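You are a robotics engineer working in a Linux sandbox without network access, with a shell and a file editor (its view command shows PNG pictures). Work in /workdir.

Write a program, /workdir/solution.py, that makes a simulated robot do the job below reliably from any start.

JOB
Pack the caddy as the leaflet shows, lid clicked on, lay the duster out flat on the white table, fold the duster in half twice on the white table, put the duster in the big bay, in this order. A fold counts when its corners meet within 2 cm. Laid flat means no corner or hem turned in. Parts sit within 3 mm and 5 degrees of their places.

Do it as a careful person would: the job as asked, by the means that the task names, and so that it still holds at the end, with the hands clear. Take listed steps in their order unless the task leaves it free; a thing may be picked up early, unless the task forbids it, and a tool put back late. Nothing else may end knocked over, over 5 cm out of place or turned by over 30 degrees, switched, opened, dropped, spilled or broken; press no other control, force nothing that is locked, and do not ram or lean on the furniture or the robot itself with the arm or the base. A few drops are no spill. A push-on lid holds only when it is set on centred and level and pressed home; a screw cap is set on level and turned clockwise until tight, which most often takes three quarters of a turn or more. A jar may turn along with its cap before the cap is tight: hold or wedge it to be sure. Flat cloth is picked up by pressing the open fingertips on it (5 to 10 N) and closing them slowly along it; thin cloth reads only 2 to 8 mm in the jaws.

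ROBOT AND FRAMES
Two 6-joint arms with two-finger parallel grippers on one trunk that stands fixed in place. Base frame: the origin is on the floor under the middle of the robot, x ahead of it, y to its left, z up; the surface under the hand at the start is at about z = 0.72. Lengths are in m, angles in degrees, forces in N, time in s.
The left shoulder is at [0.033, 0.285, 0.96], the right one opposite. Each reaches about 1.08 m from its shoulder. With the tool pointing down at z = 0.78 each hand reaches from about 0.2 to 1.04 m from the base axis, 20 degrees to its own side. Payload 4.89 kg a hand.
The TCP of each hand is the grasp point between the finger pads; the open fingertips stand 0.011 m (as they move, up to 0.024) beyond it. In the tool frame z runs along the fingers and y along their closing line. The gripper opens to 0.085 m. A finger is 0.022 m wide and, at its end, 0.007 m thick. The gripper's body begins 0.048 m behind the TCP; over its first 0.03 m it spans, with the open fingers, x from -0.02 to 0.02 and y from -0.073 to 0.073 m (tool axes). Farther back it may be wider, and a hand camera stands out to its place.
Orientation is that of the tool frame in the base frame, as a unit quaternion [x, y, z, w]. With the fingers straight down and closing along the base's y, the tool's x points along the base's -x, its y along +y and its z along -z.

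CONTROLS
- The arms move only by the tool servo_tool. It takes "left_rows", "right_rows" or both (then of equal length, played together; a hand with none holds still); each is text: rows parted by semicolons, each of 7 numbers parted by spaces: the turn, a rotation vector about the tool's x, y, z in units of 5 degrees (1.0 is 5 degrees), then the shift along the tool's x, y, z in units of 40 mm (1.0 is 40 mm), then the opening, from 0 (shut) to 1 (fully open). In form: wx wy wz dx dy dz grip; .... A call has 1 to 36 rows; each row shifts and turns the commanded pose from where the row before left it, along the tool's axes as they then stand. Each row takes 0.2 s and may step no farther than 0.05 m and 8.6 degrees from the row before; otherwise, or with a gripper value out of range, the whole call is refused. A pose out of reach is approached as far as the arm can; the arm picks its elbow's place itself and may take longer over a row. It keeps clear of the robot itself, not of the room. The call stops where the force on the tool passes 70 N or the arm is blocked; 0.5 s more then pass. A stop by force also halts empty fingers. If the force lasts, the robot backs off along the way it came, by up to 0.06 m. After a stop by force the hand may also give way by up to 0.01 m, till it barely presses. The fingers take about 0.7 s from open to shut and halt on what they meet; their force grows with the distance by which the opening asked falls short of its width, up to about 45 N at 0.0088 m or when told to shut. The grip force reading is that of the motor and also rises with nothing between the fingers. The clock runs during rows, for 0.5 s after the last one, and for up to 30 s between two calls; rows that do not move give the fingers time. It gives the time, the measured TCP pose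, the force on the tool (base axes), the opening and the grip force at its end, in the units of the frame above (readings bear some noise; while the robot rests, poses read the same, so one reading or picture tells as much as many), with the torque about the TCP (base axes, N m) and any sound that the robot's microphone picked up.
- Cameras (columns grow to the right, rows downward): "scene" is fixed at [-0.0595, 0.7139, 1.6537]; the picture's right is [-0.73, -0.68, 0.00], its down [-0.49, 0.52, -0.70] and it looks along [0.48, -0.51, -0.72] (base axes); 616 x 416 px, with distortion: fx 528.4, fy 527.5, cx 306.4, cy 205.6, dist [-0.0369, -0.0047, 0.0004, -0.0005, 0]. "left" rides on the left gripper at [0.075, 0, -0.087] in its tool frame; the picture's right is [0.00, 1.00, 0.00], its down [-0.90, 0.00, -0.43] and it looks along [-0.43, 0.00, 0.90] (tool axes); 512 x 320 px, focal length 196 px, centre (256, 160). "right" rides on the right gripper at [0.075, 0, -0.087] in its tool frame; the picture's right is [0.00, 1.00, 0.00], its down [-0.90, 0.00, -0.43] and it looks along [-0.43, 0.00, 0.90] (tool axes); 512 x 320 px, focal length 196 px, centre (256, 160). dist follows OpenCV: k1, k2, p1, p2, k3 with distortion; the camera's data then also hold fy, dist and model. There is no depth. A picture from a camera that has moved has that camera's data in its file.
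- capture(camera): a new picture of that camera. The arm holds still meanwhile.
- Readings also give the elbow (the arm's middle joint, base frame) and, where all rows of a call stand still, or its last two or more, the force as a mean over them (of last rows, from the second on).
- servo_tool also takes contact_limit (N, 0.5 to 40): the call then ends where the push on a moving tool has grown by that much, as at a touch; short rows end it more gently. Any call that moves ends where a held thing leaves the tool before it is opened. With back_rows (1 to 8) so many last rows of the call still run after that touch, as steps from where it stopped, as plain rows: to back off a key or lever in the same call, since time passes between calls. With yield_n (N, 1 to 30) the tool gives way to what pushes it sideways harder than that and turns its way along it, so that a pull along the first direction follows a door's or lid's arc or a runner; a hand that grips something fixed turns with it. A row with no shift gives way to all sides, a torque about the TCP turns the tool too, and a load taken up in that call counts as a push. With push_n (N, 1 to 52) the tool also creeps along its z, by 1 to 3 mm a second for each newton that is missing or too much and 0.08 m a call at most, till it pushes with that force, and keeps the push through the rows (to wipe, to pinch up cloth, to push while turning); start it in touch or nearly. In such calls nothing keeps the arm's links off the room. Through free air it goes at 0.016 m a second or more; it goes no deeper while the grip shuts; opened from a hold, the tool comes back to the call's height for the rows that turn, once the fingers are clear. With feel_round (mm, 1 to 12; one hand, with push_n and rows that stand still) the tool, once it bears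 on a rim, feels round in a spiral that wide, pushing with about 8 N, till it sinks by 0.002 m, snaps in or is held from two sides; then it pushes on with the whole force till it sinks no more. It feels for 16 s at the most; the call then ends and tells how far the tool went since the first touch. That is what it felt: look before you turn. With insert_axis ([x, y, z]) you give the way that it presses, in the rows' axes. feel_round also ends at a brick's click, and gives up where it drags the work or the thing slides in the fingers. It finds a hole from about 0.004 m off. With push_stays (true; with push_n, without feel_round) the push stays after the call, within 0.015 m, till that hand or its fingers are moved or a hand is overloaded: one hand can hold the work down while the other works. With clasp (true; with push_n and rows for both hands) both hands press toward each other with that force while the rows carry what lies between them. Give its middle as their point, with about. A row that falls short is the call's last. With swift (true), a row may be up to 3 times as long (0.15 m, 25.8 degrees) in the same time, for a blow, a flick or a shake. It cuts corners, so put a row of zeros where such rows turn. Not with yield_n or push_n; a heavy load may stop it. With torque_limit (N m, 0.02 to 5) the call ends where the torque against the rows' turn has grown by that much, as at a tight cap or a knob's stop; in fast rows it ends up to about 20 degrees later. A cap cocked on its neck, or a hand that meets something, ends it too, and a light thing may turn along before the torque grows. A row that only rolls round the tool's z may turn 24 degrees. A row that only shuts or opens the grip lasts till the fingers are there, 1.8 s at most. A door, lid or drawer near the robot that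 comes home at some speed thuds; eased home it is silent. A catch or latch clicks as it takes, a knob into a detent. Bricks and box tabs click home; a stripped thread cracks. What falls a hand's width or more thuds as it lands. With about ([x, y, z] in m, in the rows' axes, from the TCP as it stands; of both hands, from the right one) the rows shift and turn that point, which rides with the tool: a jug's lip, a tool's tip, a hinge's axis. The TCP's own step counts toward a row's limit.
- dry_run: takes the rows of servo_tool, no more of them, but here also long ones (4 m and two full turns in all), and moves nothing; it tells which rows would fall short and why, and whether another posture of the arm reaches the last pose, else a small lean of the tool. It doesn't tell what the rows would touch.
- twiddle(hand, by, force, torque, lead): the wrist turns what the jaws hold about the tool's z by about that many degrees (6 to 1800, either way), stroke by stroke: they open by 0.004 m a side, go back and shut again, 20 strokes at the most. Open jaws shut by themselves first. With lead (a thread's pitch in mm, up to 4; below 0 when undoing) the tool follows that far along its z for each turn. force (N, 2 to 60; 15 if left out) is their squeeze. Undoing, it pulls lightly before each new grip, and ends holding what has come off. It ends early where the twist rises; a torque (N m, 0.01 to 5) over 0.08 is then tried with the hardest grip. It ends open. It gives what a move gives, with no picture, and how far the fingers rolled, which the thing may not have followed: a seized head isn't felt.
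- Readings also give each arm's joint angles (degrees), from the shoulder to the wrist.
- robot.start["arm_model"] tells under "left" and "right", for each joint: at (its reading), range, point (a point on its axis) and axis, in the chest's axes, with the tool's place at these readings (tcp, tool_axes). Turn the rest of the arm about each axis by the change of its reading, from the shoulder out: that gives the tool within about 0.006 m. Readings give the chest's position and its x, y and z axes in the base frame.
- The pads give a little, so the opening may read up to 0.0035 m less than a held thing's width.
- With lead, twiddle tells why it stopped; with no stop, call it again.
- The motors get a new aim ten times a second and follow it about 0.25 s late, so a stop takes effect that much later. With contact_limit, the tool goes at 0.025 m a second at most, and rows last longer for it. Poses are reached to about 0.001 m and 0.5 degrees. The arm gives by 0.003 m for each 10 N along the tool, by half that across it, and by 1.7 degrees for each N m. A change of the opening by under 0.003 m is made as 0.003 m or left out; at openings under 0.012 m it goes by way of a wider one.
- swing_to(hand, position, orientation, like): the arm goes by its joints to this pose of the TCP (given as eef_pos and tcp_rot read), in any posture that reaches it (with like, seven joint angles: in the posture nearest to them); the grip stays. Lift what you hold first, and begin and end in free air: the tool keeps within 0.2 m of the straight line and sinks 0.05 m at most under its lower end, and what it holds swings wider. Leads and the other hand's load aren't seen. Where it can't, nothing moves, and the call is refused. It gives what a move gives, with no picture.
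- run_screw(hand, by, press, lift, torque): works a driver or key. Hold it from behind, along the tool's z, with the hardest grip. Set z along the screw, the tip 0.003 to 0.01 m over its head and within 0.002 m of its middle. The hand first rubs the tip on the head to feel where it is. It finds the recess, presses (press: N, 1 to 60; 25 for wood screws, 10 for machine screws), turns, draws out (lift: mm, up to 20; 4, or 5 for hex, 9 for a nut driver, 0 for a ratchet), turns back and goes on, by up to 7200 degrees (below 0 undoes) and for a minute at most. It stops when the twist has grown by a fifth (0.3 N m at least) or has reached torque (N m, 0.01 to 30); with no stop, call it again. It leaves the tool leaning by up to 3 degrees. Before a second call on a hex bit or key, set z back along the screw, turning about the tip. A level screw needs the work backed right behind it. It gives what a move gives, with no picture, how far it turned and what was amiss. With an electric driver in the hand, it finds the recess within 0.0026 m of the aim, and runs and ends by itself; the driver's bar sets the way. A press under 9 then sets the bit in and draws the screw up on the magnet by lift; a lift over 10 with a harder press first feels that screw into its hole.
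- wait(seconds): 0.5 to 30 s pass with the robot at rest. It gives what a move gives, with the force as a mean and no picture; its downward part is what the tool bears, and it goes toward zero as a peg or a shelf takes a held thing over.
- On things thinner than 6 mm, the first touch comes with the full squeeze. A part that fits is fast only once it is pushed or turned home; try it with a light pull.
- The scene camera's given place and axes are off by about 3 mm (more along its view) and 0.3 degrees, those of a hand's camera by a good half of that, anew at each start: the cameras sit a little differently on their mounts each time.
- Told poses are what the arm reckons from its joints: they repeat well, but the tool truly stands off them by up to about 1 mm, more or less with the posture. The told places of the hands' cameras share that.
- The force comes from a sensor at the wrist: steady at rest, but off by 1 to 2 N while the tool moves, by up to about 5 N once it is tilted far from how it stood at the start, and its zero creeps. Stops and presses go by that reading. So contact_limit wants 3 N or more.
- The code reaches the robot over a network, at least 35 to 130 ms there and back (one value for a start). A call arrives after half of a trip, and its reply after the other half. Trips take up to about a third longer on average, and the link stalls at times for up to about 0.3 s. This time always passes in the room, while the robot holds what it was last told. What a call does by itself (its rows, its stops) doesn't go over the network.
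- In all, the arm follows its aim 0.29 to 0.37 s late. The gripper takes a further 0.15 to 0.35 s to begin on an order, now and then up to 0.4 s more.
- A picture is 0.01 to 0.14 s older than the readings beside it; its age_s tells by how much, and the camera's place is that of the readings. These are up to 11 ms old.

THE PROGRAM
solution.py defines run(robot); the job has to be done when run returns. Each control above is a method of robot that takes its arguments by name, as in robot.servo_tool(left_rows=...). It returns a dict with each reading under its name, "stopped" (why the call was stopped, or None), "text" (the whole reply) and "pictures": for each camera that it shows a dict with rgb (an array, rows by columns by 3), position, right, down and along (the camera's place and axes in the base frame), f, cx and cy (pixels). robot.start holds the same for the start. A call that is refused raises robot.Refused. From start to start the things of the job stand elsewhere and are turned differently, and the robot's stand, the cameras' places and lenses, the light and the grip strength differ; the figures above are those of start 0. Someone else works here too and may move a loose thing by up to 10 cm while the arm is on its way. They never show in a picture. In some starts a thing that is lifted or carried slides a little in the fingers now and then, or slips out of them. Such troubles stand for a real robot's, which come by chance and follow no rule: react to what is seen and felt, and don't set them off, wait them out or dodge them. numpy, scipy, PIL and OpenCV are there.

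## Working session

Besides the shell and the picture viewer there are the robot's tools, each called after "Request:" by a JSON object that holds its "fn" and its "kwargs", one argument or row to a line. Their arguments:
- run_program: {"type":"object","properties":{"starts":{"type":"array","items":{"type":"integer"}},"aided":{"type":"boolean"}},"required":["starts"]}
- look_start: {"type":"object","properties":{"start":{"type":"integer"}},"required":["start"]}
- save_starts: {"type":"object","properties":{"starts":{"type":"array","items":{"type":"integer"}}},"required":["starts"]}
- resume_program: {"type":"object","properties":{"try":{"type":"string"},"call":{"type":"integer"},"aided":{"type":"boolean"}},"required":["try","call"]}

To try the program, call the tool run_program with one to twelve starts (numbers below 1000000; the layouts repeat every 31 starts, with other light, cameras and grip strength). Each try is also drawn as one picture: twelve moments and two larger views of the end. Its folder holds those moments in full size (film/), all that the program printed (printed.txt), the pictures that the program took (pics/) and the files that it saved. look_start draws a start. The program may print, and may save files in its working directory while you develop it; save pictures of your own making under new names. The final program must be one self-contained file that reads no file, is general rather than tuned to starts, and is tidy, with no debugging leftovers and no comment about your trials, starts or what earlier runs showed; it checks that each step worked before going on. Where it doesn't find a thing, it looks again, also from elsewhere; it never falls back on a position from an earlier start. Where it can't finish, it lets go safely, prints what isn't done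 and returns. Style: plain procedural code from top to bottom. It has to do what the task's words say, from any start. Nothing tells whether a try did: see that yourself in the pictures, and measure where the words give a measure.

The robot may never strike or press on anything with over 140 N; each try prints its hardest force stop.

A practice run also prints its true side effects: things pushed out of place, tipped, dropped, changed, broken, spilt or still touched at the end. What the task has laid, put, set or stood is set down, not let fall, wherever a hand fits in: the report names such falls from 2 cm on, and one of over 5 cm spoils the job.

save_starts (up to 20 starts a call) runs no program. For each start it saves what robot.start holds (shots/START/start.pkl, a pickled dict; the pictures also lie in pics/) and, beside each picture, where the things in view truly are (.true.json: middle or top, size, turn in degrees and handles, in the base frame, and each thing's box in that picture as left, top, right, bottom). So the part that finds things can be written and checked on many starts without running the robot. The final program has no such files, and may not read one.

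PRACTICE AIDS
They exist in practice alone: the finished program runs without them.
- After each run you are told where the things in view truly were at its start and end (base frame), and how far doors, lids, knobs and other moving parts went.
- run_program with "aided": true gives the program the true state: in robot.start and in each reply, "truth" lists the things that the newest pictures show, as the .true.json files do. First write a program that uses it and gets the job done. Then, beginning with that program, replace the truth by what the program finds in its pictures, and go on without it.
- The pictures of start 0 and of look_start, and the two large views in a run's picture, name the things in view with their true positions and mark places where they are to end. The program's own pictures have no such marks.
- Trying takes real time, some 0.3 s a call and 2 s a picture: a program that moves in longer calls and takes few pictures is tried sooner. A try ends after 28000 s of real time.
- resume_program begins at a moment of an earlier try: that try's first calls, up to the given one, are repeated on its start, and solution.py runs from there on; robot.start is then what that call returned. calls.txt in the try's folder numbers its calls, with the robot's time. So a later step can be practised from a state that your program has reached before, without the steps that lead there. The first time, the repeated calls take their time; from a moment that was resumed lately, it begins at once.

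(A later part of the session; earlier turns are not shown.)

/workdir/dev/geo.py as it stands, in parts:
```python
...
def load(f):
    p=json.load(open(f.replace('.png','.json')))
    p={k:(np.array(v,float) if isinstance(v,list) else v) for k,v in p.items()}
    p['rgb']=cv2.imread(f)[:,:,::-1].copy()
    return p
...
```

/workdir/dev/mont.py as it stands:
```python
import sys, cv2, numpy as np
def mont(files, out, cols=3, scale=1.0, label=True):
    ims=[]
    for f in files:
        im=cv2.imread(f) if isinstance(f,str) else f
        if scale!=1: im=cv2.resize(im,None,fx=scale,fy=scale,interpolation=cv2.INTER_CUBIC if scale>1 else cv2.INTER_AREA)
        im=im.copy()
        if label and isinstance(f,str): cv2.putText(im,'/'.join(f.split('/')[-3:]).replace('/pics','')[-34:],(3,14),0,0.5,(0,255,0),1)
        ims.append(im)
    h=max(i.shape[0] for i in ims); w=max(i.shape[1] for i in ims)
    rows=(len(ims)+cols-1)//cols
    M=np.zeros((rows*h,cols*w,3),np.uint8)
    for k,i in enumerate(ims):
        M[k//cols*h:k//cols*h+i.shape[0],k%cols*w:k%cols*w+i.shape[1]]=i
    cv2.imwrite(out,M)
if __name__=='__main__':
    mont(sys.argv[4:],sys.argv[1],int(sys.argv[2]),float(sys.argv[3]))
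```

```bash
cd /workdir; sed -n 420,620p src/f_duster.py; cat src/e_duster_look.py
```

```text
    carry_through(robot, stations_of(lay)[3:4])
    carry_through(robot, stations_of(lay)[4:], 0.13, 0.008)
    now["held"], now["last way"] = [tips(hand)[:2] for hand in lay["grips"]], lay["way"]
    let_go(robot, lay)


def is_flat(sheet, leeway=1.0):
    return (np.abs(sheet["sides"] - DUSTER_SIDE).max() < 0.012 * leeway and sheet["corner gaps"].max() < 0.01 * leeway
            and sheet["hem gaps"].max() < 0.007 * leeway and 1 - sheet["area"] / DUSTER_SIDE ** 2 < 0.05 * leeway)


def turned_in(sheet):
    """The places where the outline falls short of the whole square: each with the way out and by how much."""
    corners, outline, places = sheet["corners"], sheet["outline"], []
    for i, (a, b) in enumerate(zip(corners, np.roll(corners, -1, axis=0))):
        out, short = -leftward(unit(b - a)), DUSTER_SIDE - sheet["sides"][[i - 1, i - 3]]
        for share in (0.08, 0.28, 0.5, 0.72, 0.92):
            point = a + share * (b - a)
            near = outline[np.abs((outline - point) @ leftward(out)) < 0.01]
            gap = -((near - point) @ out).max(initial=-0.1)
            places.append((point - out * gap, out, gap + short @ [1 - share, share]))
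        if sheet["corner gaps"][i] > 0.009:
            places.append((a - unit(a - sheet["middle"]) * sheet["corner gaps"][i], unit(a - sheet["middle"]), sheet["corner gaps"][i]))
    return [place for place in places if 0.008 < place[2] < 0.07]


def smooth_out(robot, sheet):
    """Stroke outward where a hem or corner seems turned in, till the sheet is flat or that helps no more. Gives the sheet."""
    tried, idle = [], 0
    while not is_flat(sheet) and idle < 2 and len(tried) < 6:
        options = []
        for edge, out, depth in turned_in(sheet):
            if all(length(edge - other) > 0.06 or out @ way < 0.9 for other, way in tried):
                held = any((edge - place) @ out < 0.08 and out @ now["last way"] > 0.5 for place in now["held"])
                options.append((depth * (1 + held), edge, out, depth))
        if not options:
            break
        _, edge, out, depth = max(options, key=lambda option: option[0])
        tried.append((edge, out))
        log("IRON", edge, out, depth)  # dev
        before = sheet["area"]
        if stroke_with_either(robot, stroke_over(edge - out * (min(depth, 0.05) - 0.004), out)):
            sheet = fit_sheet(look_at_duster(robot))
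            log_sheet(sheet)  # dev
        idle = 0 if sheet["area"] > before + 0.0004 else idle + 1
    return sheet


def lay_out_flat(robot):
    """Lay the duster again and again till it is flat; the longer it gets no better, the more freely the grips are chosen."""
    chance, best, stalled, dragged, now["held"] = np.random.default_rng(0), 0.0, 0, False, []
    for count in range(ROUNDS):
        if now['clock'] > LIMIT: break  # dev
        try:
            sheet = fit_sheet(look_at_duster(robot))
            log_sheet(sheet)  # dev
            if sheet["area"] > 0.8 * DUSTER_SIDE ** 2:
                sheet = smooth_out(robot, sheet)
            if is_flat(sheet):
                return
            stalled = 0 if sheet["area"] > best + 0.004 else stalled + 1
            best = max(best - 0.002, sheet["area"])
            heaped = sheet["area"] < 0.075
            top_only, dearer = stalled % 2 == 1 and heaped, 8 - min(stalled, 2) if heaped and not dragged else 20
            lays = opening_lays(sheet["outline"], top_only)
            lays += [dict(lay, cost=lay["cost"] + dearer) for lay in dragging_lays(sheet["outline"], top_only)]
            lay = take_hold(robot, [dict(lay, cost=lay["cost"] + chance.uniform(0, min(stalled, 4 if heaped else 1.5))) for lay in lays])
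            dragged = len(lay["grips"]) == 1
            hang_and_lay(robot, lay)
        except Trouble as trouble:
            log("TROUBLE", trouble)  # dev
            drop_everything(robot)
    raise Trouble("the duster would not lie flat")


# ---------------------------------------------------------------- folding

def measure_sheet(robot):
    """The sheet as seen from two opposite sides. That cancels the error in how the camera sits, and tells how high its tips stand."""
    (first, first_eye), (second, second_eye) = [(fit_sheet(look_at_duster(robot, yaw, 17.0)), now["view"]["position"]) for yaw in (-90.0, 90.0)]
    order = min((np.roll(np.arange(4), k) for k in range(4)), key=lambda order: length(first["corners"] - second["corners"][order]))
    base = (second_eye - first_eye)[:2] / (first_eye[2] - TABLE_Z)
    heights = (first["tips"] - second["tips"][order]) @ base / (base @ base)
    sheet = dict(first, corners=(first["corners"] + second["corners"][order]) / 2, sides=(first["sides"] + second["sides"][order]) / 2,
                 heights=heights - heights.min(), middle=(first["middle"] + second["middle"]) / 2)
    log_measure(sheet, heights)  # dev
    return sheet


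def square_up(robot, sheet):
    """Draw a skewed sheet out along its shorter diagonal, with a fingertip on either end. Gives the sheet."""
    for _ in range(2):
        diagonals = sheet["corners"][:2] - sheet["corners"][2:]
        shorter = int(np.argmin(np.linalg.norm(diagonals, axis=1)))
        lacking, way = (length(diagonals[1 - shorter]) - length(diagonals[shorter])) / 2, unit(diagonals[shorter])
        if lacking < SKEW_OK / 2:
            break
        ends, way = sheet["corners"][[shorter, shorter + 2]] + np.outer([-0.04, 0.04], way), way * (lacking * 1.2 + 0.002)
        if way[1] < 0:
            ends, way = ends[::-1], -way
        poses = {hand: level_pose(hand, end, TABLE_Z + 0.008, heading(end - now["shoulder"][hand][:2]), 0.0, (0.0, 0.0), -way) for hand, end in zip(HANDS, ends)}
        if any(p is None for p in poses.values()) or not arms_can(robot, approach(poses) + [poses]):
            break
        log("SQUARE", lacking * 2)  # dev
        go(robot, routes_of(approach(poses)), 0.02, opening=0.0)
        go(robot, poses, speed=0.1, rest=1)
        play(robot, {"left": [(poses["left"], 0.0)] * 5}, push_n=8, push_stays=True)
        play(robot, {"right": [(poses["right"], 0.0)] * 5}, push_n=8, push_stays=True)
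        play(robot, {"right": [(shifted(where("right"), -way * share), 0.0) for share in np.linspace(0.15, 1.0, 6)]}, push_n=8)
        go(robot, {hand: leaned_to_reach(hand, raised(where(hand), 0.05)) for hand in HANDS}, 0.03)
        sheet = measure_sheet(robot)
    return sheet


def folding_route(run):
    """A lift, then a shallow start to the descent, which sweeps the hanging ends back together before they come to lie."""
    hang = (DUSTER_SIDE - FOLD_GAP) / 2
    top = hang + 0.025
    return [(0.0, 0.0, 0.85 * top), (0.34, 0.34 * run, top), (0.67, 0.67 * run, top), (1.0, run, top), (1.0, run * BRUSH, hang - 0.014)]


def folding_lays(sheet, layers):
    """Lays that lift the sheet by both ends of its middle line, so that the halves hang together, and draw them down on the table."""
    corners, lays = sheet["corners"], []
    middles = (corners + np.roll(corners, -1, axis=0)) / 2
    for i in np.flatnonzero(sheet["sides"] > sheet["sides"].max() - 0.05):
        line, hem = unit(middles[i] - middles[i - 2]), unit(corners[i - 3] - corners[i] + corners[i - 2] - corners[i - 1])
        places = {"left": middles[i] - line * FOLD_INSET, "right": middles[i - 2] + line * FOLD_INSET}
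        for lead in (hem, -hem):
            grips = {hand: dict(pleat_grip(place, lead, FOLD_GAP), push=FOLD_PUSH) for hand, place in places.items()}
            curled = sheet["heights"][(corners - sheet["middle"]) @ lead * CURL_SIDE > 0].max() * (layers == 1)
            way = toward(180 if layers == 1 else 90)
            for shift, run in ((0.08, 0.28), (0.08, 0.22), (0.04, 0.28), (0.0, 0.28), (0.0, 0.22)):
                middle = now["spot"] + [-shift, shift * (layers - 1)]
                lay = plan_lay(grips, heading(way) - heading(lead), way, middle + way * (DUSTER_SIDE / 4 - FOLD_GAP / 2), folding_route(run), centre=middle)
                if lay:
                    lays.append(dict(lay, cost=lay["cost"] + abs(lay["spin"]) / 180 + curled / 0.006 - shift / 0.08 - run / 0.06))
                    lays[-1]["note"] = (shift, run, curled)  # dev
                    break
    return lays


def fold_in_half(robot, sheet, layers):
    """Fold the sheet and give it as it then lies."""
    lay = take_hold(robot, folding_lays(sheet, layers))
    log_halves("pinch", lay, layers)  # dev
    lay = slackened(lay, 0.002)
    carry_through(robot, stations_of(lay)[:4])
    log_halves("hang", lay, layers)  # dev
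    carry_through(robot, stations_of(lay)[4:], 0.1, 0.008)
    log_halves("land", lay, layers)  # dev
    let_go(robot, lay)
    log_halves("end", lay, layers)  # dev
    now["spine"], now["duster"] = lay["way"], lay["centre"]
    return measure_sheet(robot)


# ---------------------------------------------------------------- into the bay

def left_behind(robot, hand, grip):
    """How much of the table under a pinch still shows cloth once the pinch has been peeled back."""
    view = snap(robot, hand)
    along, aside = np.meshgrid(np.linspace(-0.008, 0.008, 9), np.linspace(-0.012, 0.012, 9))
    patch = grip["at"] + along[..., None] * grip["out"] + aside[..., None] * leftward(grip["out"])
    share = float(np.mean(sample(yellowness(view["colour"]), project(view, with_height(patch, CLOTH_Z))) > 0.4))
    log("BEHIND", hand, share, K()[:, 2])  # dev
    return share


def put_in_bay(robot, sheet):
    """Take the folded duster by a pleat next to its last fold, draw it down into the bay and spread the pleat out again."""
    caddy, corners = now["places"]["caddy"], sheet["corners"]
    middles = (corners + np.roll(corners, -1, axis=0)) / 2
    i = np.argmax(middles @ now["spine"])
    out = -leftward(unit(corners[i - 3] - corners[i]))
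    grip = dict(edge_grip(middles[i], out, 4, BAY_OVERHANG, BAY_BITE), push=BAY_PUSH)
    if BAY_OVERHANG < 0:
        grip = dict(grip, step=PLEAT_STEP, pleat=True)
    hang, lays = (grip["at"] - middles[i - 2]) @ out, []
    route = [(0.1, 0.0, 0.045), (1.0, 0.22, 0.055), (1.0, 0.1, 0.055), (1.0, 0.045, 0.03)]
    for way in (toward(caddy[2] + 90),):
        goal = in_base(caddy, BAY_MIDDLE) + way * ((grip["at"] - sheet["middle"]) @ out + 0.005)
        lays.append(plan_lay({PACKER: grip}, heading(way) - heading(out), way, goal, route, floor=FLOOR_Z, into=["caddy"]))
    lay = take_hold(robot, lays)
    log_halves("pinch", lay, 2)  # dev
    carry_through(robot, stations_of(lay)[:1], 0.1)
    snap(robot, PACKER)  # dev
    carry_through(robot, stations_of(lay)[1:3], 0.12)
    snap(robot, PACKER); log_halves("hang", lay, 2)  # dev
    carry_through(robot, stations_of(lay)[3:], 0.1, 0.008)
    snap(robot, PACKER); log_halves("land", lay, 2)  # dev
    if BAY_OVERHANG < 0:
        spread_out(robot, PACKER, where(PACKER), {"at": tips(PACKER)[:2], "out": lay["way"], "gap": grip["gap"], "step": 0.0})
    else:
        let_go(robot, dict(lay, stroke=0.078))
    log_halves("end", lay, 2)  # dev
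    look_over(robot, in_base(caddy, BAY_MIDDLE), 0.42)


# ---------------------------------------------------------------- seeing the duster

DUSTER_SIDE = 0.33
CLOTH_Z = TABLE_Z + 0.002


def yellowness(colour):
    """About 0 on the table and 1 on the duster."""
    red, green, blue = np.moveaxis(colour, -1, 0)
    depth = (green - blue) / (green + blue + 0.05)
    hue = (red - green) / np.maximum(red - blue, 0.02)
    return np.clip(depth / 0.6, 0, 1) * np.clip((0.5 - hue) / 0.1, 0, 1)


def duster_outline(views, middle, half=0.36, z=CLOTH_Z, enough=0.4):
    """The duster's outline on the table as points 1 mm apart, anticlockwise; None if it does not show."""
    grid = make_grid(middle - half, middle + half, 0.001)
    least, seen = np.ones(grid["shape"], np.float32), np.zeros(grid["shape"], bool)
    for view in views:
        colour, shown = from_above(view, grid, z)
        least = np.where(shown, np.minimum(least, yellowness(colour)), least)
        seen |= shown
    mask = (cv2.GaussianBlur(least * seen, (0, 0), 1.0) > enough).astype(np.uint8)
    contours = cv2.findContours(mask, cv2.RETR_EXTERNAL, cv2.CHAIN_APPROX_NONE)[0]
    if not contours or max(map(cv2.contourArea, contours)) < 5000:
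        return None
    contour = max(contours, key=cv2.contourArea)
    points = ndimage.gaussian_filter1d(grid_places(grid, contour[:, 0, ::-1]), 1.5, axis=0, mode="wrap")
    points = points if signed_area(points) > 0 else points[::-1]
    closed = np.vstack([points, points[:1]])
    run = np.concatenate([[0], np.cumsum(np.linalg.norm(np.diff(closed, axis=0), axis=1))])
    return np.stack([np.interp(np.arange(0, run[-1], 0.001), run, c) for c in closed.T], 1)


def signed_area(points):
    following = np.roll(points, -1, axis=0)
    return 0.5 * float(np.sum(points[:, 0] * following[:, 1] - points[:, 1] * following[:, 0]))


def fit_line(points):
    """A line's middle, its direction from the first point to the last, and the worst misfit."""
    middle = points.mean(0)
    direction = np.linalg.svd(points - middle, full_matrices=False)[2][0]
    direction = direction * np.sign(direction @ (points[-1] - points[0]))
    return middle, direction, float(np.abs((points - middle) @ leftward(direction)).max())


def crossing(a, along_a, b, along_b):
    return a + along_a * ((b - a) @ leftward(along_b)) / (along_a @ leftward(along_b))


def outline_corners(outline):
    """The outline's points that jut out, each with its angle, its bluntness and its two hems."""
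    count = len(outline)
    before, after = np.roll(outline, 16, axis=0) - outline, np.roll(outline, -16, axis=0) - outline
    angles = np.degrees(np.arctan2(after[:, 0] * before[:, 1] - after[:, 1] * before[:, 0], (after * before).sum(1))) % 360
    corners = []
    for i in np.flatnonzero((angles == ndimage.minimum_filter1d(angles, 25, mode="wrap")) & (angles < 150)):
        sides = [outline[(i + way * np.arange(min(320, count // 2))) % count] for way in (1, -1)]
        lines = [fit_line(side[4:28]) for side in sides]
        angle = (heading(lines[1][1]) - heading(lines[0][1])) % 360
        if not 15 < angle < 160:
            continue
        tip = crossing(*lines[0][:2], *lines[1][:2])
        hems = [next((n for n in range(20, len(side), 5) if fit_line(side[4:n])[2] > 0.0025), len(side)) / 1000 for side in sides]
        corners.append({"index": i, "point": outline[i], "tip": tip, "angle": angle, "out": -unit(lines[0][1] + lines[1][1]),
                        "blunt": float(np.linalg.norm(outline - tip, axis=1).min()), "crooked": max(lines[0][2], lines[1][2]),
                        "hems": hems, "ways": [lines[0][1], lines[1][1]]})
    return corners


def fit_sheet(outline):
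    """The four-sided figure that the outline follows, and how far the cloth falls short of it."""
    box = cv2.boxPoints(cv2.minAreaRect(outline.astype(np.float32))).astype(float)
    corners = box if signed_area(box) > 0 else box[::-1]
    for band in (0.03, 0.012, 0.006):
        lines = []
        for a, b in zip(corners, np.roll(corners, -1, axis=0)):
            along, across = (outline - a) @ unit(b - a) / length(b - a), (outline - a) @ leftward(unit(b - a))
            near = (along > 0.1) & (along < 0.9) & (np.abs(across) < band)
            lines.append(fit_line(outline[near][np.argsort(along[near])])[:2] if near.sum() > 30 else (a, unit(b - a)))
        fitted = np.array([crossing(*lines[i - 1], *lines[i]) for i in range(4)])
        if np.abs(fitted - corners).max() < 0.04:
            corners = fitted
    following = np.roll(corners, -1, axis=0)
    hems = [a + np.linspace(0.15, 0.85, 30)[:, None] * (b - a) for a, b in zip(corners, following)]
    return {"corners": corners, "middle": corners.mean(0), "sides": np.linalg.norm(following - corners, axis=1),
            "area": signed_area(outline), "outline": outline,
            "tips": np.array([outline[np.argmax(outline @ out)] + 0.003 * out for out in map(unit, corners - corners.mean(0))]),
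            "corner gaps": np.array([np.linalg.norm(outline - c, axis=1).min() for c in corners]),
            "hem gaps": np.array([np.linalg.norm(outline[:, None] - hem, axis=2).min(0).max() for hem in hems])}
```

```bash
cd /workdir; cat src/a_motion.py; cat dev/wrap.py
```

```text
"""Pack the polishing caddy, then lay out the duster, fold it twice and put it in the big bay."""
import math

import cv2
import numpy as np
from scipy import ndimage
from scipy.optimize import least_squares
from scipy.spatial.transform import Rotation

HANDS = ("left", "right")
SIDE = {"left": 1.0, "right": -1.0}
TABLE_Z = 0.72
FULL_OPEN = 0.085
CAMERA_ON_TOOL = np.array([0.075, 0.0, -0.087])

# What the program knows: the newest readings, what each hand was last told, and what it has seen.
now = {}


class Trouble(Exception):
    """A step that could not be done."""


# ---------------------------------------------------------------- geometry
# A pose is [x, y, z, yaw, lean x, lean y]: the TCP, the turn about the fingers' axis (0: closing
# along the base's y), and the degrees by which the fingers point ahead and to the left of down.

def unit(v):
    v = np.asarray(v, float)
    return v / max(np.linalg.norm(v), 1e-12)


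def length(v):
    return float(np.linalg.norm(v))


def heading(v):
    return math.degrees(math.atan2(v[1], v[0]))


def toward(degrees):
    return np.array([math.cos(math.radians(degrees)), math.sin(math.radians(degrees))])


def leftward(v):
    return np.array([-v[1], v[0]])


def wrap(angle, period=360.0):
    return (angle + period / 2) % period - period / 2


def turn(vector_in_degrees):
    return Rotation.from_rotvec(vector_in_degrees, degrees=True).as_matrix()


def pose(xy, z, yaw=0.0, lean=(0.0, 0.0)):
    return np.array([xy[0], xy[1], z, yaw, lean[0], lean[1]], float)


def raised(p, by):
    return p + [0, 0, by, 0, 0, 0]


def at_height(p, z):
    return raised(p, z - p[2])


def shifted(p, by):
    return p + [by[0], by[1], 0, 0, 0, 0]


def spun(v, degrees):
    v, (c, s) = np.asarray(v, float), toward(degrees)
    return np.stack([c * v[..., 0] - s * v[..., 1], s * v[..., 0] + c * v[..., 1]], -1)


def axes(p):
    return turn([p[5], -p[4], 0]) @ turn([0, 0, p[3]]) @ np.diag([-1.0, 1.0, -1.0])


def pose_from_axes(position, frame, near_yaw):
    z = frame[:, 2]
    lean = unit(z[:2]) * math.degrees(math.atan2(length(z[:2]), -z[2]))
    upright = turn([lean[1], -lean[0], 0]).T @ frame
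    return pose(position, position[2], near_yaw + wrap(heading(-upright[:, 0]) - near_yaw), lean)


def tip_length(width):
    """How far the fingertips stand beyond the TCP at an opening; they swing on an arc."""
    return math.sqrt(0.057 ** 2 - (width / 2 - 0.006) ** 2) - 0.0327


def tips_pose(xy, z, yaw, lean, gap):
    """The pose that puts the lowest edge of the fingertips at height z over xy."""
    p = pose(xy, z, yaw, lean)
    frame = axes(p)
    p[:3] -= frame[:, 2] * tip_length(gap)
    return raised(p, 0.011 * abs(frame[2, 0]) + (gap / 2 + 0.007) * abs(frame[2, 1]))


def arm_stretch(hand, p):
    """For a pose: how far the wrist is from the shoulder, and the angle of the last joint."""
    frame = axes(p)
    wrist = p[:3] - 0.242 * frame[:, 2] - now["shoulder"][hand]
    offset = math.degrees(math.asin(min(1.0, 0.134 / length(wrist[:2]))))
    ahead = toward(heading(wrist) + SIDE[hand] * offset)
    across = np.append(leftward(ahead), 0.0)
    link = unit(np.cross(frame[:, 2], across))
    inner = wrist - 0.1 * link
    roll = math.degrees(math.atan2(-link @ frame[:, 1], -link @ frame[:, 0]))
    rough = p[3] - heading(ahead)
    return math.hypot(inner[:2] @ ahead, inner[2]), rough + wrap(roll - rough)


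def reachable(hand, p):
    stretch, roll = arm_stretch(hand, p)
    return 0.165 < stretch < 0.805 and abs(roll) < 168


def outward(hand, p):
    return unit(p[:2] - now["shoulder"][hand][:2])


def leaned_to_reach(hand, p):
    """The pose, with the fingers pointing away from the shoulder or toward it as far as is needed to reach it."""
    way = outward(hand, p) * (1 if arm_stretch(hand, p)[0] > 0.5 else -1)
    for extra in range(0, 46, 3):
        leaned = np.concatenate([p[:4], p[4:] + extra * way])
        if 0.16 < arm_stretch(hand, leaned)[0] < 0.8:
            break
    return leaned


def level_poses(hand, xy, z, yaw, gap, lean=(0.0, 0.0), stroke=(0.0, 0.0), most=35):
    """The poses that have both fingertips level over xy and stay in reach through a stroke, the most upright first."""
    for extra in sorted(range(-most, most + 1, 5), key=abs):
        p = tips_pose(xy, z, yaw, np.array(lean) + toward(yaw) * extra, gap)
        if reachable(hand, p) and reachable(hand, shifted(p, stroke)):
            yield p


def level_pose(*arguments):
    return next(level_poses(*arguments), None)


def rest_pose(hand):
    return pose([0.45, 0.45 if hand == "left" else -0.57], 1.08)


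# ---------------------------------------------------------------- moving

def note(reply):
    now.update({key: value for key, value in reply.items() if key != "pictures"})
    now["clicks"] += sum(sound in line for line in reply.get("text", "").splitlines() if line.startswith("heard")
                         for sound in ("snap", "click"))
    return reply


def where(hand):
    frame = Rotation.from_quat(now[hand + "_tcp_rot"]).as_matrix()
    return pose_from_axes(np.array(now[hand + "_eef_pos"]), frame, now["yaw"][hand])


def tips(hand):
    p = where(hand)
    return p[:3] + axes(p)[:, 2] * tip_length(width(hand))


def width(hand):
    return now[hand + "_grip_width"]


def force(hand):
    return np.array(now[hand + "_force"])


def row_text(a, b, opening):
    frame = axes(a)
    spin = Rotation.from_matrix(frame.T @ axes(b)).as_rotvec(degrees=True) / 5
    shift = frame.T @ (b[:3] - a[:3]) / 0.04
    return " ".join("%.5f" % v for v in (*spin, *shift, min(1.0, max(0.0, opening / FULL_OPEN))))


def play(robot, paths, **options):
    """Play, for each hand, a list of (pose, opening), one a row. Gives why it stopped, or None."""
    count = len(next(iter(paths.values())))
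    last = {hand: where(hand) for hand in paths}
    for first in range(0, count, 36):
        rows = {}
        for hand, path in paths.items():
            texts = []
            for p, opening in path[first:first + 36]:
                texts.append(row_text(last[hand], p, opening))
                last[hand], now["opening"][hand] = p, opening
            rows[hand + "_rows"] = ";".join(texts)
        reply = note(robot.servo_tool(**rows, **options))
        for hand in paths:
            now["yaw"][hand] = (now["yaw"][hand] + last[hand][3]) / 2
            now["yaw"][hand] = where(hand)[3]
        if reply["stopped"]:
            return reply["stopped"]
    return None


def move(robot, routes, speed=0.22, rest=0, opening=None, **options):
    """Move the hands together through their lists of poses, with a soft start and end."""
    routes = {hand: np.vstack([where(hand), route]) for hand, route in routes.items()}
    cost = np.zeros(len(next(iter(routes.values()))) - 1)
    for route in routes.values():
        legs = np.diff(route, axis=0)
        turning = np.abs(legs[:, 3]) + np.linalg.norm(legs[:, 4:], axis=1)
        cost = np.maximum(cost, np.maximum(np.linalg.norm(legs[:, :3], axis=1) / (0.2 * speed), turning / 8.3))
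    marks = np.concatenate([[0.0], np.cumsum(cost + 1e-6)])
    strides = np.ones(max(1, math.ceil(marks[-1])))
    if marks[-1] > 2:
        strides = np.concatenate([[0.5], strides[1:], [0.5]])
    times = np.cumsum(np.concatenate([strides, np.zeros(rest)])) / strides.sum() * marks[-1]
    paths = {}
    for hand, route in routes.items():
        gap = now["opening"][hand] if opening is None else opening
        paths[hand] = [(p, gap) for p in np.stack([np.interp(times, marks, c) for c in route.T], 1)]
    return play(robot, paths, **options)


def miss(hand, p):
    """How far the hand is from a pose, with 1 degree counted as 1 mm."""
    error = where(hand) - p
    return max(length(error[:3]), length(error[3:]) / 1000)


def go(robot, routes, within=0.008, **options):
    """Move through free air and make sure that the hands got there."""
    stopped = move(robot, routes, **options)
    if stopped and "left the tool" in stopped and min(now["opening"][hand] for hand in routes) > 0.004:
        stopped = move(robot, routes, **options)
    ends = {hand: np.atleast_2d(route)[-1] for hand, route in routes.items()}
    if not stopped and any(miss(hand, end) > within - 0.002 for hand, end in ends.items()):
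        stopped = move(robot, ends, **{**options, "rest": 1})
    if stopped or any(miss(hand, end) > within for hand, end in ends.items()):
        raise Trouble("the arm did not get where it was sent" + (" (%s)" % stopped if stopped else ""))


def set_jaws(robot, hands, opening, rows=1, **options):
    paths = {}
    for hand in hands:
        gaps = np.linspace(min(width(hand), FULL_OPEN), opening, rows + 1)[1:]
        paths[hand] = [(where(hand), gap) for gap in gaps]
    return play(robot, paths, **options)


def begin(robot):
    now.clear()
    now.update({"clicks": 0, "places": {}, "feet": {}, "in holder": {"brush", "stick"}, "packed": [], "jaws off": 0.0, "felt": 0.0,
                "spine": np.zeros(2), "last way": np.zeros(2)})
    note(robot.start)
    now["mount"] = {hand: np.zeros(6) for hand in HANDS}
    now["yaw"] = {hand: 0.0 for hand in HANDS}
    now["opening"] = {hand: FULL_OPEN for hand in HANDS}
    chest = np.array(robot.start["chest position"])
    now["shoulder"] = {hand: chest + [0.06, 0.42 * SIDE[hand], 0.0] for hand in HANDS}


# ---- development only
import pickle, traceback, time as _time
_log = open('log.txt', 'w')
_views = []
TRUTH = {}
TN = {'tin': 'little wax tin', 'lid': 'red wax lid', 'cork': 'cork block', 'brush': 'wax brush', 'stick': 'dark filler stick', 'caddy': 'polishing caddy', 'holder': 'brush holder'}
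def log(*a):
    print(*[np.round(x, 4).tolist() if isinstance(x, np.ndarray) else (round(x, 4) if isinstance(x, float) else x) for x in a], file=_log, flush=True)
def print_(*a):
    log('PRINT', *a); print(*a)
def log_lay(lay):
    _views[-1]['lay'] = lay
    log('LAY', len(_views) - 1, np.array(lay.get('note', 0), float), 'cost', lay['cost'], 'way', lay['way'], 'spin', lay['spin'], *lay['poses'].values())
def true_skew(sheet):
    if 'duster' not in TRUTH: return 0.0
    K = np.array(TRUTH['duster']['own_corners'])[:, :2]
    K = K[[np.argmin(np.linalg.norm(K - c, axis=1)) for c in sheet['corners']]]
    return np.array([length(K[0] - K[2]), length(K[1] - K[3])])
class Logged:
    def __init__(self, robot):
        self.robot = robot; self.start = robot.start; self.Refused = robot.Refused; self.n = 0
        for t in robot.start.get('truth', []): TRUTH[t['name']] = t
    def __getattr__(self, name):
        def call(**kw):
            r = getattr(self.robot, name)(**kw)
            self.n += 1
            for t in r.get('truth', []): TRUTH[t['name']] = t
            who = '<'.join(f.name for f in traceback.extract_stack()[-2:-7:-1] if f.name not in ('play', 'move', 'go', 'run', '<module>', '_run', 'snap'))
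            if name == 'dry_run':
                log('#%d' % self.n, 'dry', r['text'].replace('\n', ' | ')[:260])
            elif name == 'capture':
                d = [t for t in r.get('truth', []) if t['name'] == 'duster']
                log('#%d' % self.n, 'capture', len(_views), kw['camera'], who, *([d[0]['own_corners'], d[0]['lies_open'], d[0]['top_z']] if d else []))
            else:
                s = ''
                for h in HANDS:
                    if h + '_rows' in kw or (name != 'servo_tool' and h + '_eef_pos' in r):
                        if h + '_eef_pos' not in r: continue
                        p = pose_from_axes(np.array(r[h + '_eef_pos']), Rotation.from_quat(r[h + '_tcp_rot']).as_matrix(), 0)
                        s += ' %s%d[%.4f %.4f %.4f|%.1f %.1f %.1f] F%s w%.4f' % (h[0].upper(), kw.get(h + '_rows', '').count(';') + 1, *p, r[h + '_force'], r[h + '_grip_width'])
                        if 'press' in who or 'pinch' in who or 'smooth' in who: s += ' T%s' % r[h + '_torque']
                if 'duster' in TRUTH and not any(f.name == 'pack_caddy' for f in traceback.extract_stack()) and 'overhead' not in who: s += '\n   K ' + str(np.round(np.array(TRUTH['duster']['own_corners']) * 1000).astype(int).tolist())
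                extra = [l for l in r['text'].split('\n') if not l.startswith(('clock', 'left_', 'right_', 'chest', 'left joints', 'right joints', 'stops so far'))]
                log('#%d' % self.n, r.get('clock'), who, {k: v for k, v in kw.items() if not k.endswith('_rows')} or '', s, *extra)
            return r
        return call
_snap = snap
def snap(robot, hand):
    v = _snap(robot, hand)
    _views.append({**{k: x for k, x in v.items() if k not in ('colour', 'free', 'rgb')}, 'png': cv2.imencode('.png', v['rgb'])[1], 'truth': dict(TRUTH), 'call': robot.n,
                   'who': [f.name for f in traceback.extract_stack()[-2:-7:-1]]})
    return v
_run = run
def run(robot):
    try:
        _run(Logged(robot))
    except Exception:
        log(traceback.format_exc()); print(traceback.format_exc().splitlines()[-1][:200])
    finally:
        pickle.dump(_views, open('views.pkl', 'wb'))
```

```bash
cd /workdir; for s in 279 280 281 282 283 284 285 286 287 288 289 290; do f=runs/056_start$s/log.txt; grep -A2 "^SHEET2" $f | grep -m1 " dry " | cut -c1-230; done; python3 - <<'E'
import json,glob
xs=[]
for i in range(31):
    f=glob.glob('/workdir/shots/%d/pics/*scene*.true.json'%i)[0]
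    d=json.load(open(f))
    d=d if isinstance(d,list) else next(v for v in d.values() if isinstance(v,list))
    t=[x for x in d if x['name']=='white table'][0]
    xs.append((round(t['top'][0]-0.304,2),round(t['top'][1],2),i))
print(sorted(xs))
E
cat dev/sm; cat dev/ed.py
```

```text
#192 dry every row is in reach
#236 dry every row is in reach
#247 dry every row is in reach
#288 dry every row is in reach
#326 dry every row is in reach
#253 dry every row is in reach
#399 dry every row is in reach
#379 dry every row is in reach
#455 dry every row is in reach
#253 dry every row is in reach
[(0.21, -0.06, 0), (0.31, -0.06, 13), (0.36, -0.01, 1), (0.36, -0.01, 2), (0.36, -0.01, 9), (0.36, -0.01, 10), (0.36, -0.01, 11), (0.36, -0.01, 26), (0.36, -0.01, 29), (0.36, 0.09, 25), (0.41, -0.06, 14), (0.41, -0.06, 27), (0.41, -0.01, 15), (0.46, -0.01, 5), (0.46, -0.01, 18), (0.46, 0.09, 8), (0.46, 0.09, 22), (0.46, 0.14, 12), (0.46, 0.14, 28), (0.51, -0.06, 24), (0.51, -0.01, 16), (0.51, -0.01, 30), (0.51, 0.04, 6), (0.51, 0.04, 17), (0.51, 0.04, 21), (0.51, 0.04, 23), (0.51, 0.09, 4), (0.51, 0.09, 20), (0.51, 0.14, 3), (0.56, 0.04, 7), (0.56, 0.04, 19)]
#!/bin/bash
# sm run [starts] : short summary of the cloth part
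r=$1; shift
for d in runs/${r}_start*; do s=${d##*start}; if [ $# -gt 0 ] && [[ " $* " != *" $s "* ]]; then continue; fi
python3 - $d <<'P'
import sys,re
d=sys.argv[1]; L=open(d+'/log.txt').read().split('\n'); o=[]; fold=False; clock=0
for l in L:
    w=l.split()
    if not w: continue
    if w[0][0]=='#' and re.match(r'[\d.]+$',w[1]): clock=float(w[1])
    if w[0]=='PARAMS': o.append(' '.join(w[1:])+' |')
    elif w[0]=='SPOT': o.append('@%d'%clock)
    elif w[0]=='SHEET':
        a=[eval(x) for x in re.findall(r'\[[^\]]*\]',l)]; ar=float(w[1]); fold=False
        o.append('%d'%(ar*100)+('(s%d c%d h%d)'%(max(abs(x-.33) for x in a[0])*1000,max(a[1])*1000,max(a[2])*1000) if ar>.955 else ''))
    elif w[0]=='IRON': o.append('i%d'%(float(w[-1])*1000))
    elif w[0]=='TROUBLE': o.append('!'+' '.join(w[2:5]))
    elif w[0]=='VERDICT': o.append('V:'+''.join(w[1:]))
    elif w[0]=='LAY' and not fold: o.append('>' if l.count('[')>3 else '.')
    elif w[0]=='MEET':
        fold=True; a=eval(re.search(r'\[[^\]]*\]',l).group()); o.append('\n    %s %s'%(w[1],a[:2] if w[1]=='fold1' else a[-1] if w[1] not in('flat','square') else 'D%d '%(a[-1]-a[-2])+''.join(w[8:12])))
    elif w[0]=='PINCH' and (fold or float(w[-1])<0.0013): o.append('%s%.1f'%(w[1][0],float(w[-1])*1000))
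print(d.split('start')[1],' '.join(o).replace('\n    ',' || '),'@%d'%clock)
P
done
def sub(f,a,b):
    s=open(f).read(); assert s.count(a)==1,(f,a,s.count(a)); open(f,'w').write(s.replace(a,b))
def cut(f,a,b,new=''):
    s=open(f).read(); i=s.index(a); j=s.index(b,i) if b else len(s); open(f,'w').write(s[:i]+new+s[j:])
A='src/a_motion.py'; B='src/b_pictures.py'; C='src/c_things.py'; D='src/d_packing.py'; E='src/e_duster_look.py'; F='src/f_duster.py'
```

View /workdir/start0/pics/000_scene.png

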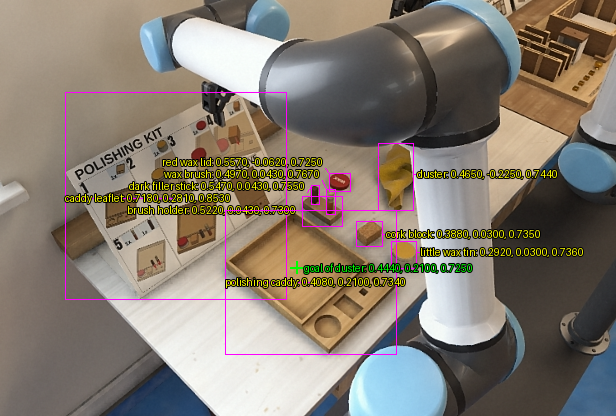

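```bash
cd /workdir; grep -h "TROUBLE" runs/04[7-9]*/log.txt runs/056*/log.txt | cut -c1-70 | sort | uniq -c | sort -rn | head; grep -c "^LAY" runs/04[7-9]*/log.txt runs/056*/log.txt | awk -F: '{s+=$2} END {print s, "lays"}'; grep -h "left the tool" runs/04[7-9]*/log.txt runs/056*/log.txt | grep -v "pack" | cut -c1-200 | head -8; dev/sm 056 | cut -c1-420; cat dev/env.py
```

```text
     15 TROUBLE the duster would not lie flat
      5 TROUBLE the pinch did not take
      4 TROUBLE the arm did not get where it was sent
      1 TROUBLE the arm did not get where it was sent (stopped in row 4 (right
      1 TROUBLE the arm did not get where it was sent (stopped in row 11 (righ
332 lays
   K [[553, 14, 750], [698, 66, 721], [786, -257, 721], [561, -251, 721]] stopped in row 2 (right hand): the held thing left the tool; the commanded pose is now the measured one
   K [[554, 14, 750], [696, 63, 721], [786, -257, 721], [561, -252, 721]] stopped in row 3 (left hand): the held thing left the tool; the commanded pose is now the measured one
   K [[622, 34, 723], [887, 5, 722], [849, -328, 721], [545, -277, 752]] stopped in row 2 (right hand): the held thing left the tool; the commanded pose is now the measured one
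   K [[622, 33, 723], [838, 10, 721], [853, -317, 720], [596, -294, 732]] stopped in row 2 (right hand): the held thing left the tool; the commanded pose is now the measured one
   K [[757, -108, 721], [826, -125, 721], [714, -207, 721], [746, -374, 723]] stopped in row 2 (right hand): the held thing left the tool; the commanded pose is now the measured one
   K [[649, 39, 721], [953, 39, 740], [851, -218, 751], [679, -295, 721]] stopped in row 2 (left hand): the held thing left the tool; the commanded pose is now the measured one
   K [[701, 99, 721], [940, 48, 723], [862, -253, 724], [659, -220, 721]] stopped in row 2 (left hand): the held thing left the tool; the commanded pose is now the measured one
   K [[528, -275, 721], [555, -410, 749], [666, -467, 721], [668, -313, 751]] stopped in row 2 (right hand): the held thing left the tool; the commanded pose is now the measured one
279 1 | @171 19 > 45 > 96(s11 c12 h4) i12 97(s15 c6 h4) i8 97(s10 c5 h1)  || flat D1 z[6,1,1,6] l2.0 r2.0  || fold1 [5, 8] l2.0 r2.4  || fold2 50 25 . 40 > 44 > !duster would not  || flat D75 z[19,1,1,27] @723
280 1 | @190 15 > 45 > 57 > 86 i39 95(s9 c13 h2) i13 96(s10 c5 h1)  || flat D8 z[6,7,1,12]  || square D3 z[5,7,1,12] l2.1 r2.3  || fold1 [7, 12] l2.3 r2.1  || fold2 37 l2.8  || bay 57 @680
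281 -1 | @168 20 > 26 > 96(s9 c12 h2) i12 97(s9 c14 h2) i11 97(s6 c14 h2) > 98(s5 c11 h2) i11 98(s4 c9 h1)  || flat D22 z[1,15,4,10] l2.1 r2.1  || fold1 [6, 27] l3.2 r3.2  || fold2 90 l3.7  || bay 74 @641
282 1 | @168 16 > 49 > 74 > 89 i47 97(s7 c23 h2) i23 98(s5 c19 h1) > 97(s5 c22 h1) i12 97(s5 c21 h1) i21 98(s5 c3 h1)  || flat D3 z[1,8,1,21] l2.5 r2.2  || fold1 [5, 23] l3.2 r3.2  || fold2 103 l4.0  || bay 75 @714
283 1 | @204 13 > 39 > 86 i37 91 i39 95 i41 96(s9 c15 h4) i11 97(s9 c15 h3) i8 97(s9 c11 h3) > 97(s11 c10 h2) i10 97(s12 c6 h2) i12 > 96(s10 c8 h2)  || flat D18 z[1,14,1,17] l2.0 r2.5  || fold1 [6, 24] l2.5 r2.8  || fold2 52 l3.1  || bay 39 @781
284 -1 | @188 17 > 35 > 92 i27 94 i11 94 i9 94 > 97(s9 c15 h1) i15 97(s10 c9 h2)  || flat D25 z[8,20,1,10] l2.2 r2.2  || fold1 [11, 28] l3.2 r3.2  || fold2 85 l4.7  || bay 58 @664
285 -1 | @173 17 . 43 > 72 > 79 > 90 i42 89 i31 89 i32 90 i28 90 > 98(s3 c15 h2) i15 98(s2 c15 h2) > 87 i48 89 i37 98(s4 c14 h2) i9 98(s3 c14 h2) i14 99(s5 c8 h1)  || flat D8 z[1,1,12,17] l1.9 r1.9  || fold1 [5, 10] l2.9 r2.6  || fold2 29 l3.8  || bay 32 @939
286 1 | @242 18 > 23 > 60 > 66 > 88 i26 89 i19 89 i15 89 > 77 > r0.0 !pinch did not !duster would not  || flat D59 z[6,1,2,14] @715
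287 1 | @150 20 > 55 > 58 > 82 i52 84 i50 87 i42 88 i36 87 i37 87 > 87 i50 90 i31 90 i30 90 > 97(s6 c9 h2)  || flat D18 z[1,2,1,5] l2.0 r2.0  || fold1 [6, 13] l2.3 r2.3  || fold2 78 l3.2  || bay 49 @862
288 -1 | @321 22 > 54 > 56 > 60 > 80 i68 78 i69 79 > 85 i56 85 i59 85 > !duster would not  || flat D102 z[1,11,2,4]  || square D96 z[1,8,2,7] l2.0 r4.0  || fold1 [10, 19] l10.8 r3.2  || fold2 24 l4.4  || bay 66 @1022
289 1 | @220 17 . 28 > 62 > 66 > 86 i47 86 i48 88 i46 90 i34 90 i31 91 i34 91 > 92 i35 92 i30 91 > !duster would not  || flat D52 z[2,1,6,1] @753
290 -1 | @170 17 . 33 > 67 > 97(s5 c12 h2) i12 97(s5 c11 h1) > 96(s7 c10 h2) i10 97(s6 c8 h2)  || flat D15 z[1,21,1,3] l2.0 r2.0  || fold1 [9, 49] l2.0 r2.4  || fold2 82 l3.2  || bay 73 @678
import glob,pickle,sys,json,os
sys.path.insert(0,'/workdir/dev')
from mont import mont
def log(*a): pass
for f in sorted(glob.glob('/workdir/src/*.py')): exec(compile(open(f).read(),f,'exec'))
now['shoulder']={h:np.array([0.06,0.42*SIDE[h],0.96]) for h in HANDS}
def views(run):
    V=pickle.load(open(run+'/views.pkl','rb'))
    for v in V:
        v['rgb']=cv2.imdecode(v['png'],1); v['free']=gripper_free(v); v['colour']=balanced(v)
    return V
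def runs(n): return sorted(glob.glob('/workdir/runs/%03d_*'%n),key=lambda d:(len(d),d))
def show(colour):
    return np.ascontiguousarray(np.clip(colour[::-1,::-1,::-1]*200,0,255).astype(np.uint8))
def px(grid,p):
    c=(np.asarray(p)[:2]-grid['low'])/grid['cell']
    return (int(round(grid['shape'][1]-1-c[1])),int(round(grid['shape'][0]-1-c[0])))
now["places"]={}; now["feet"]={}; now["held"]=[]
exec(open("/workdir/dev/lab.py").read())
```

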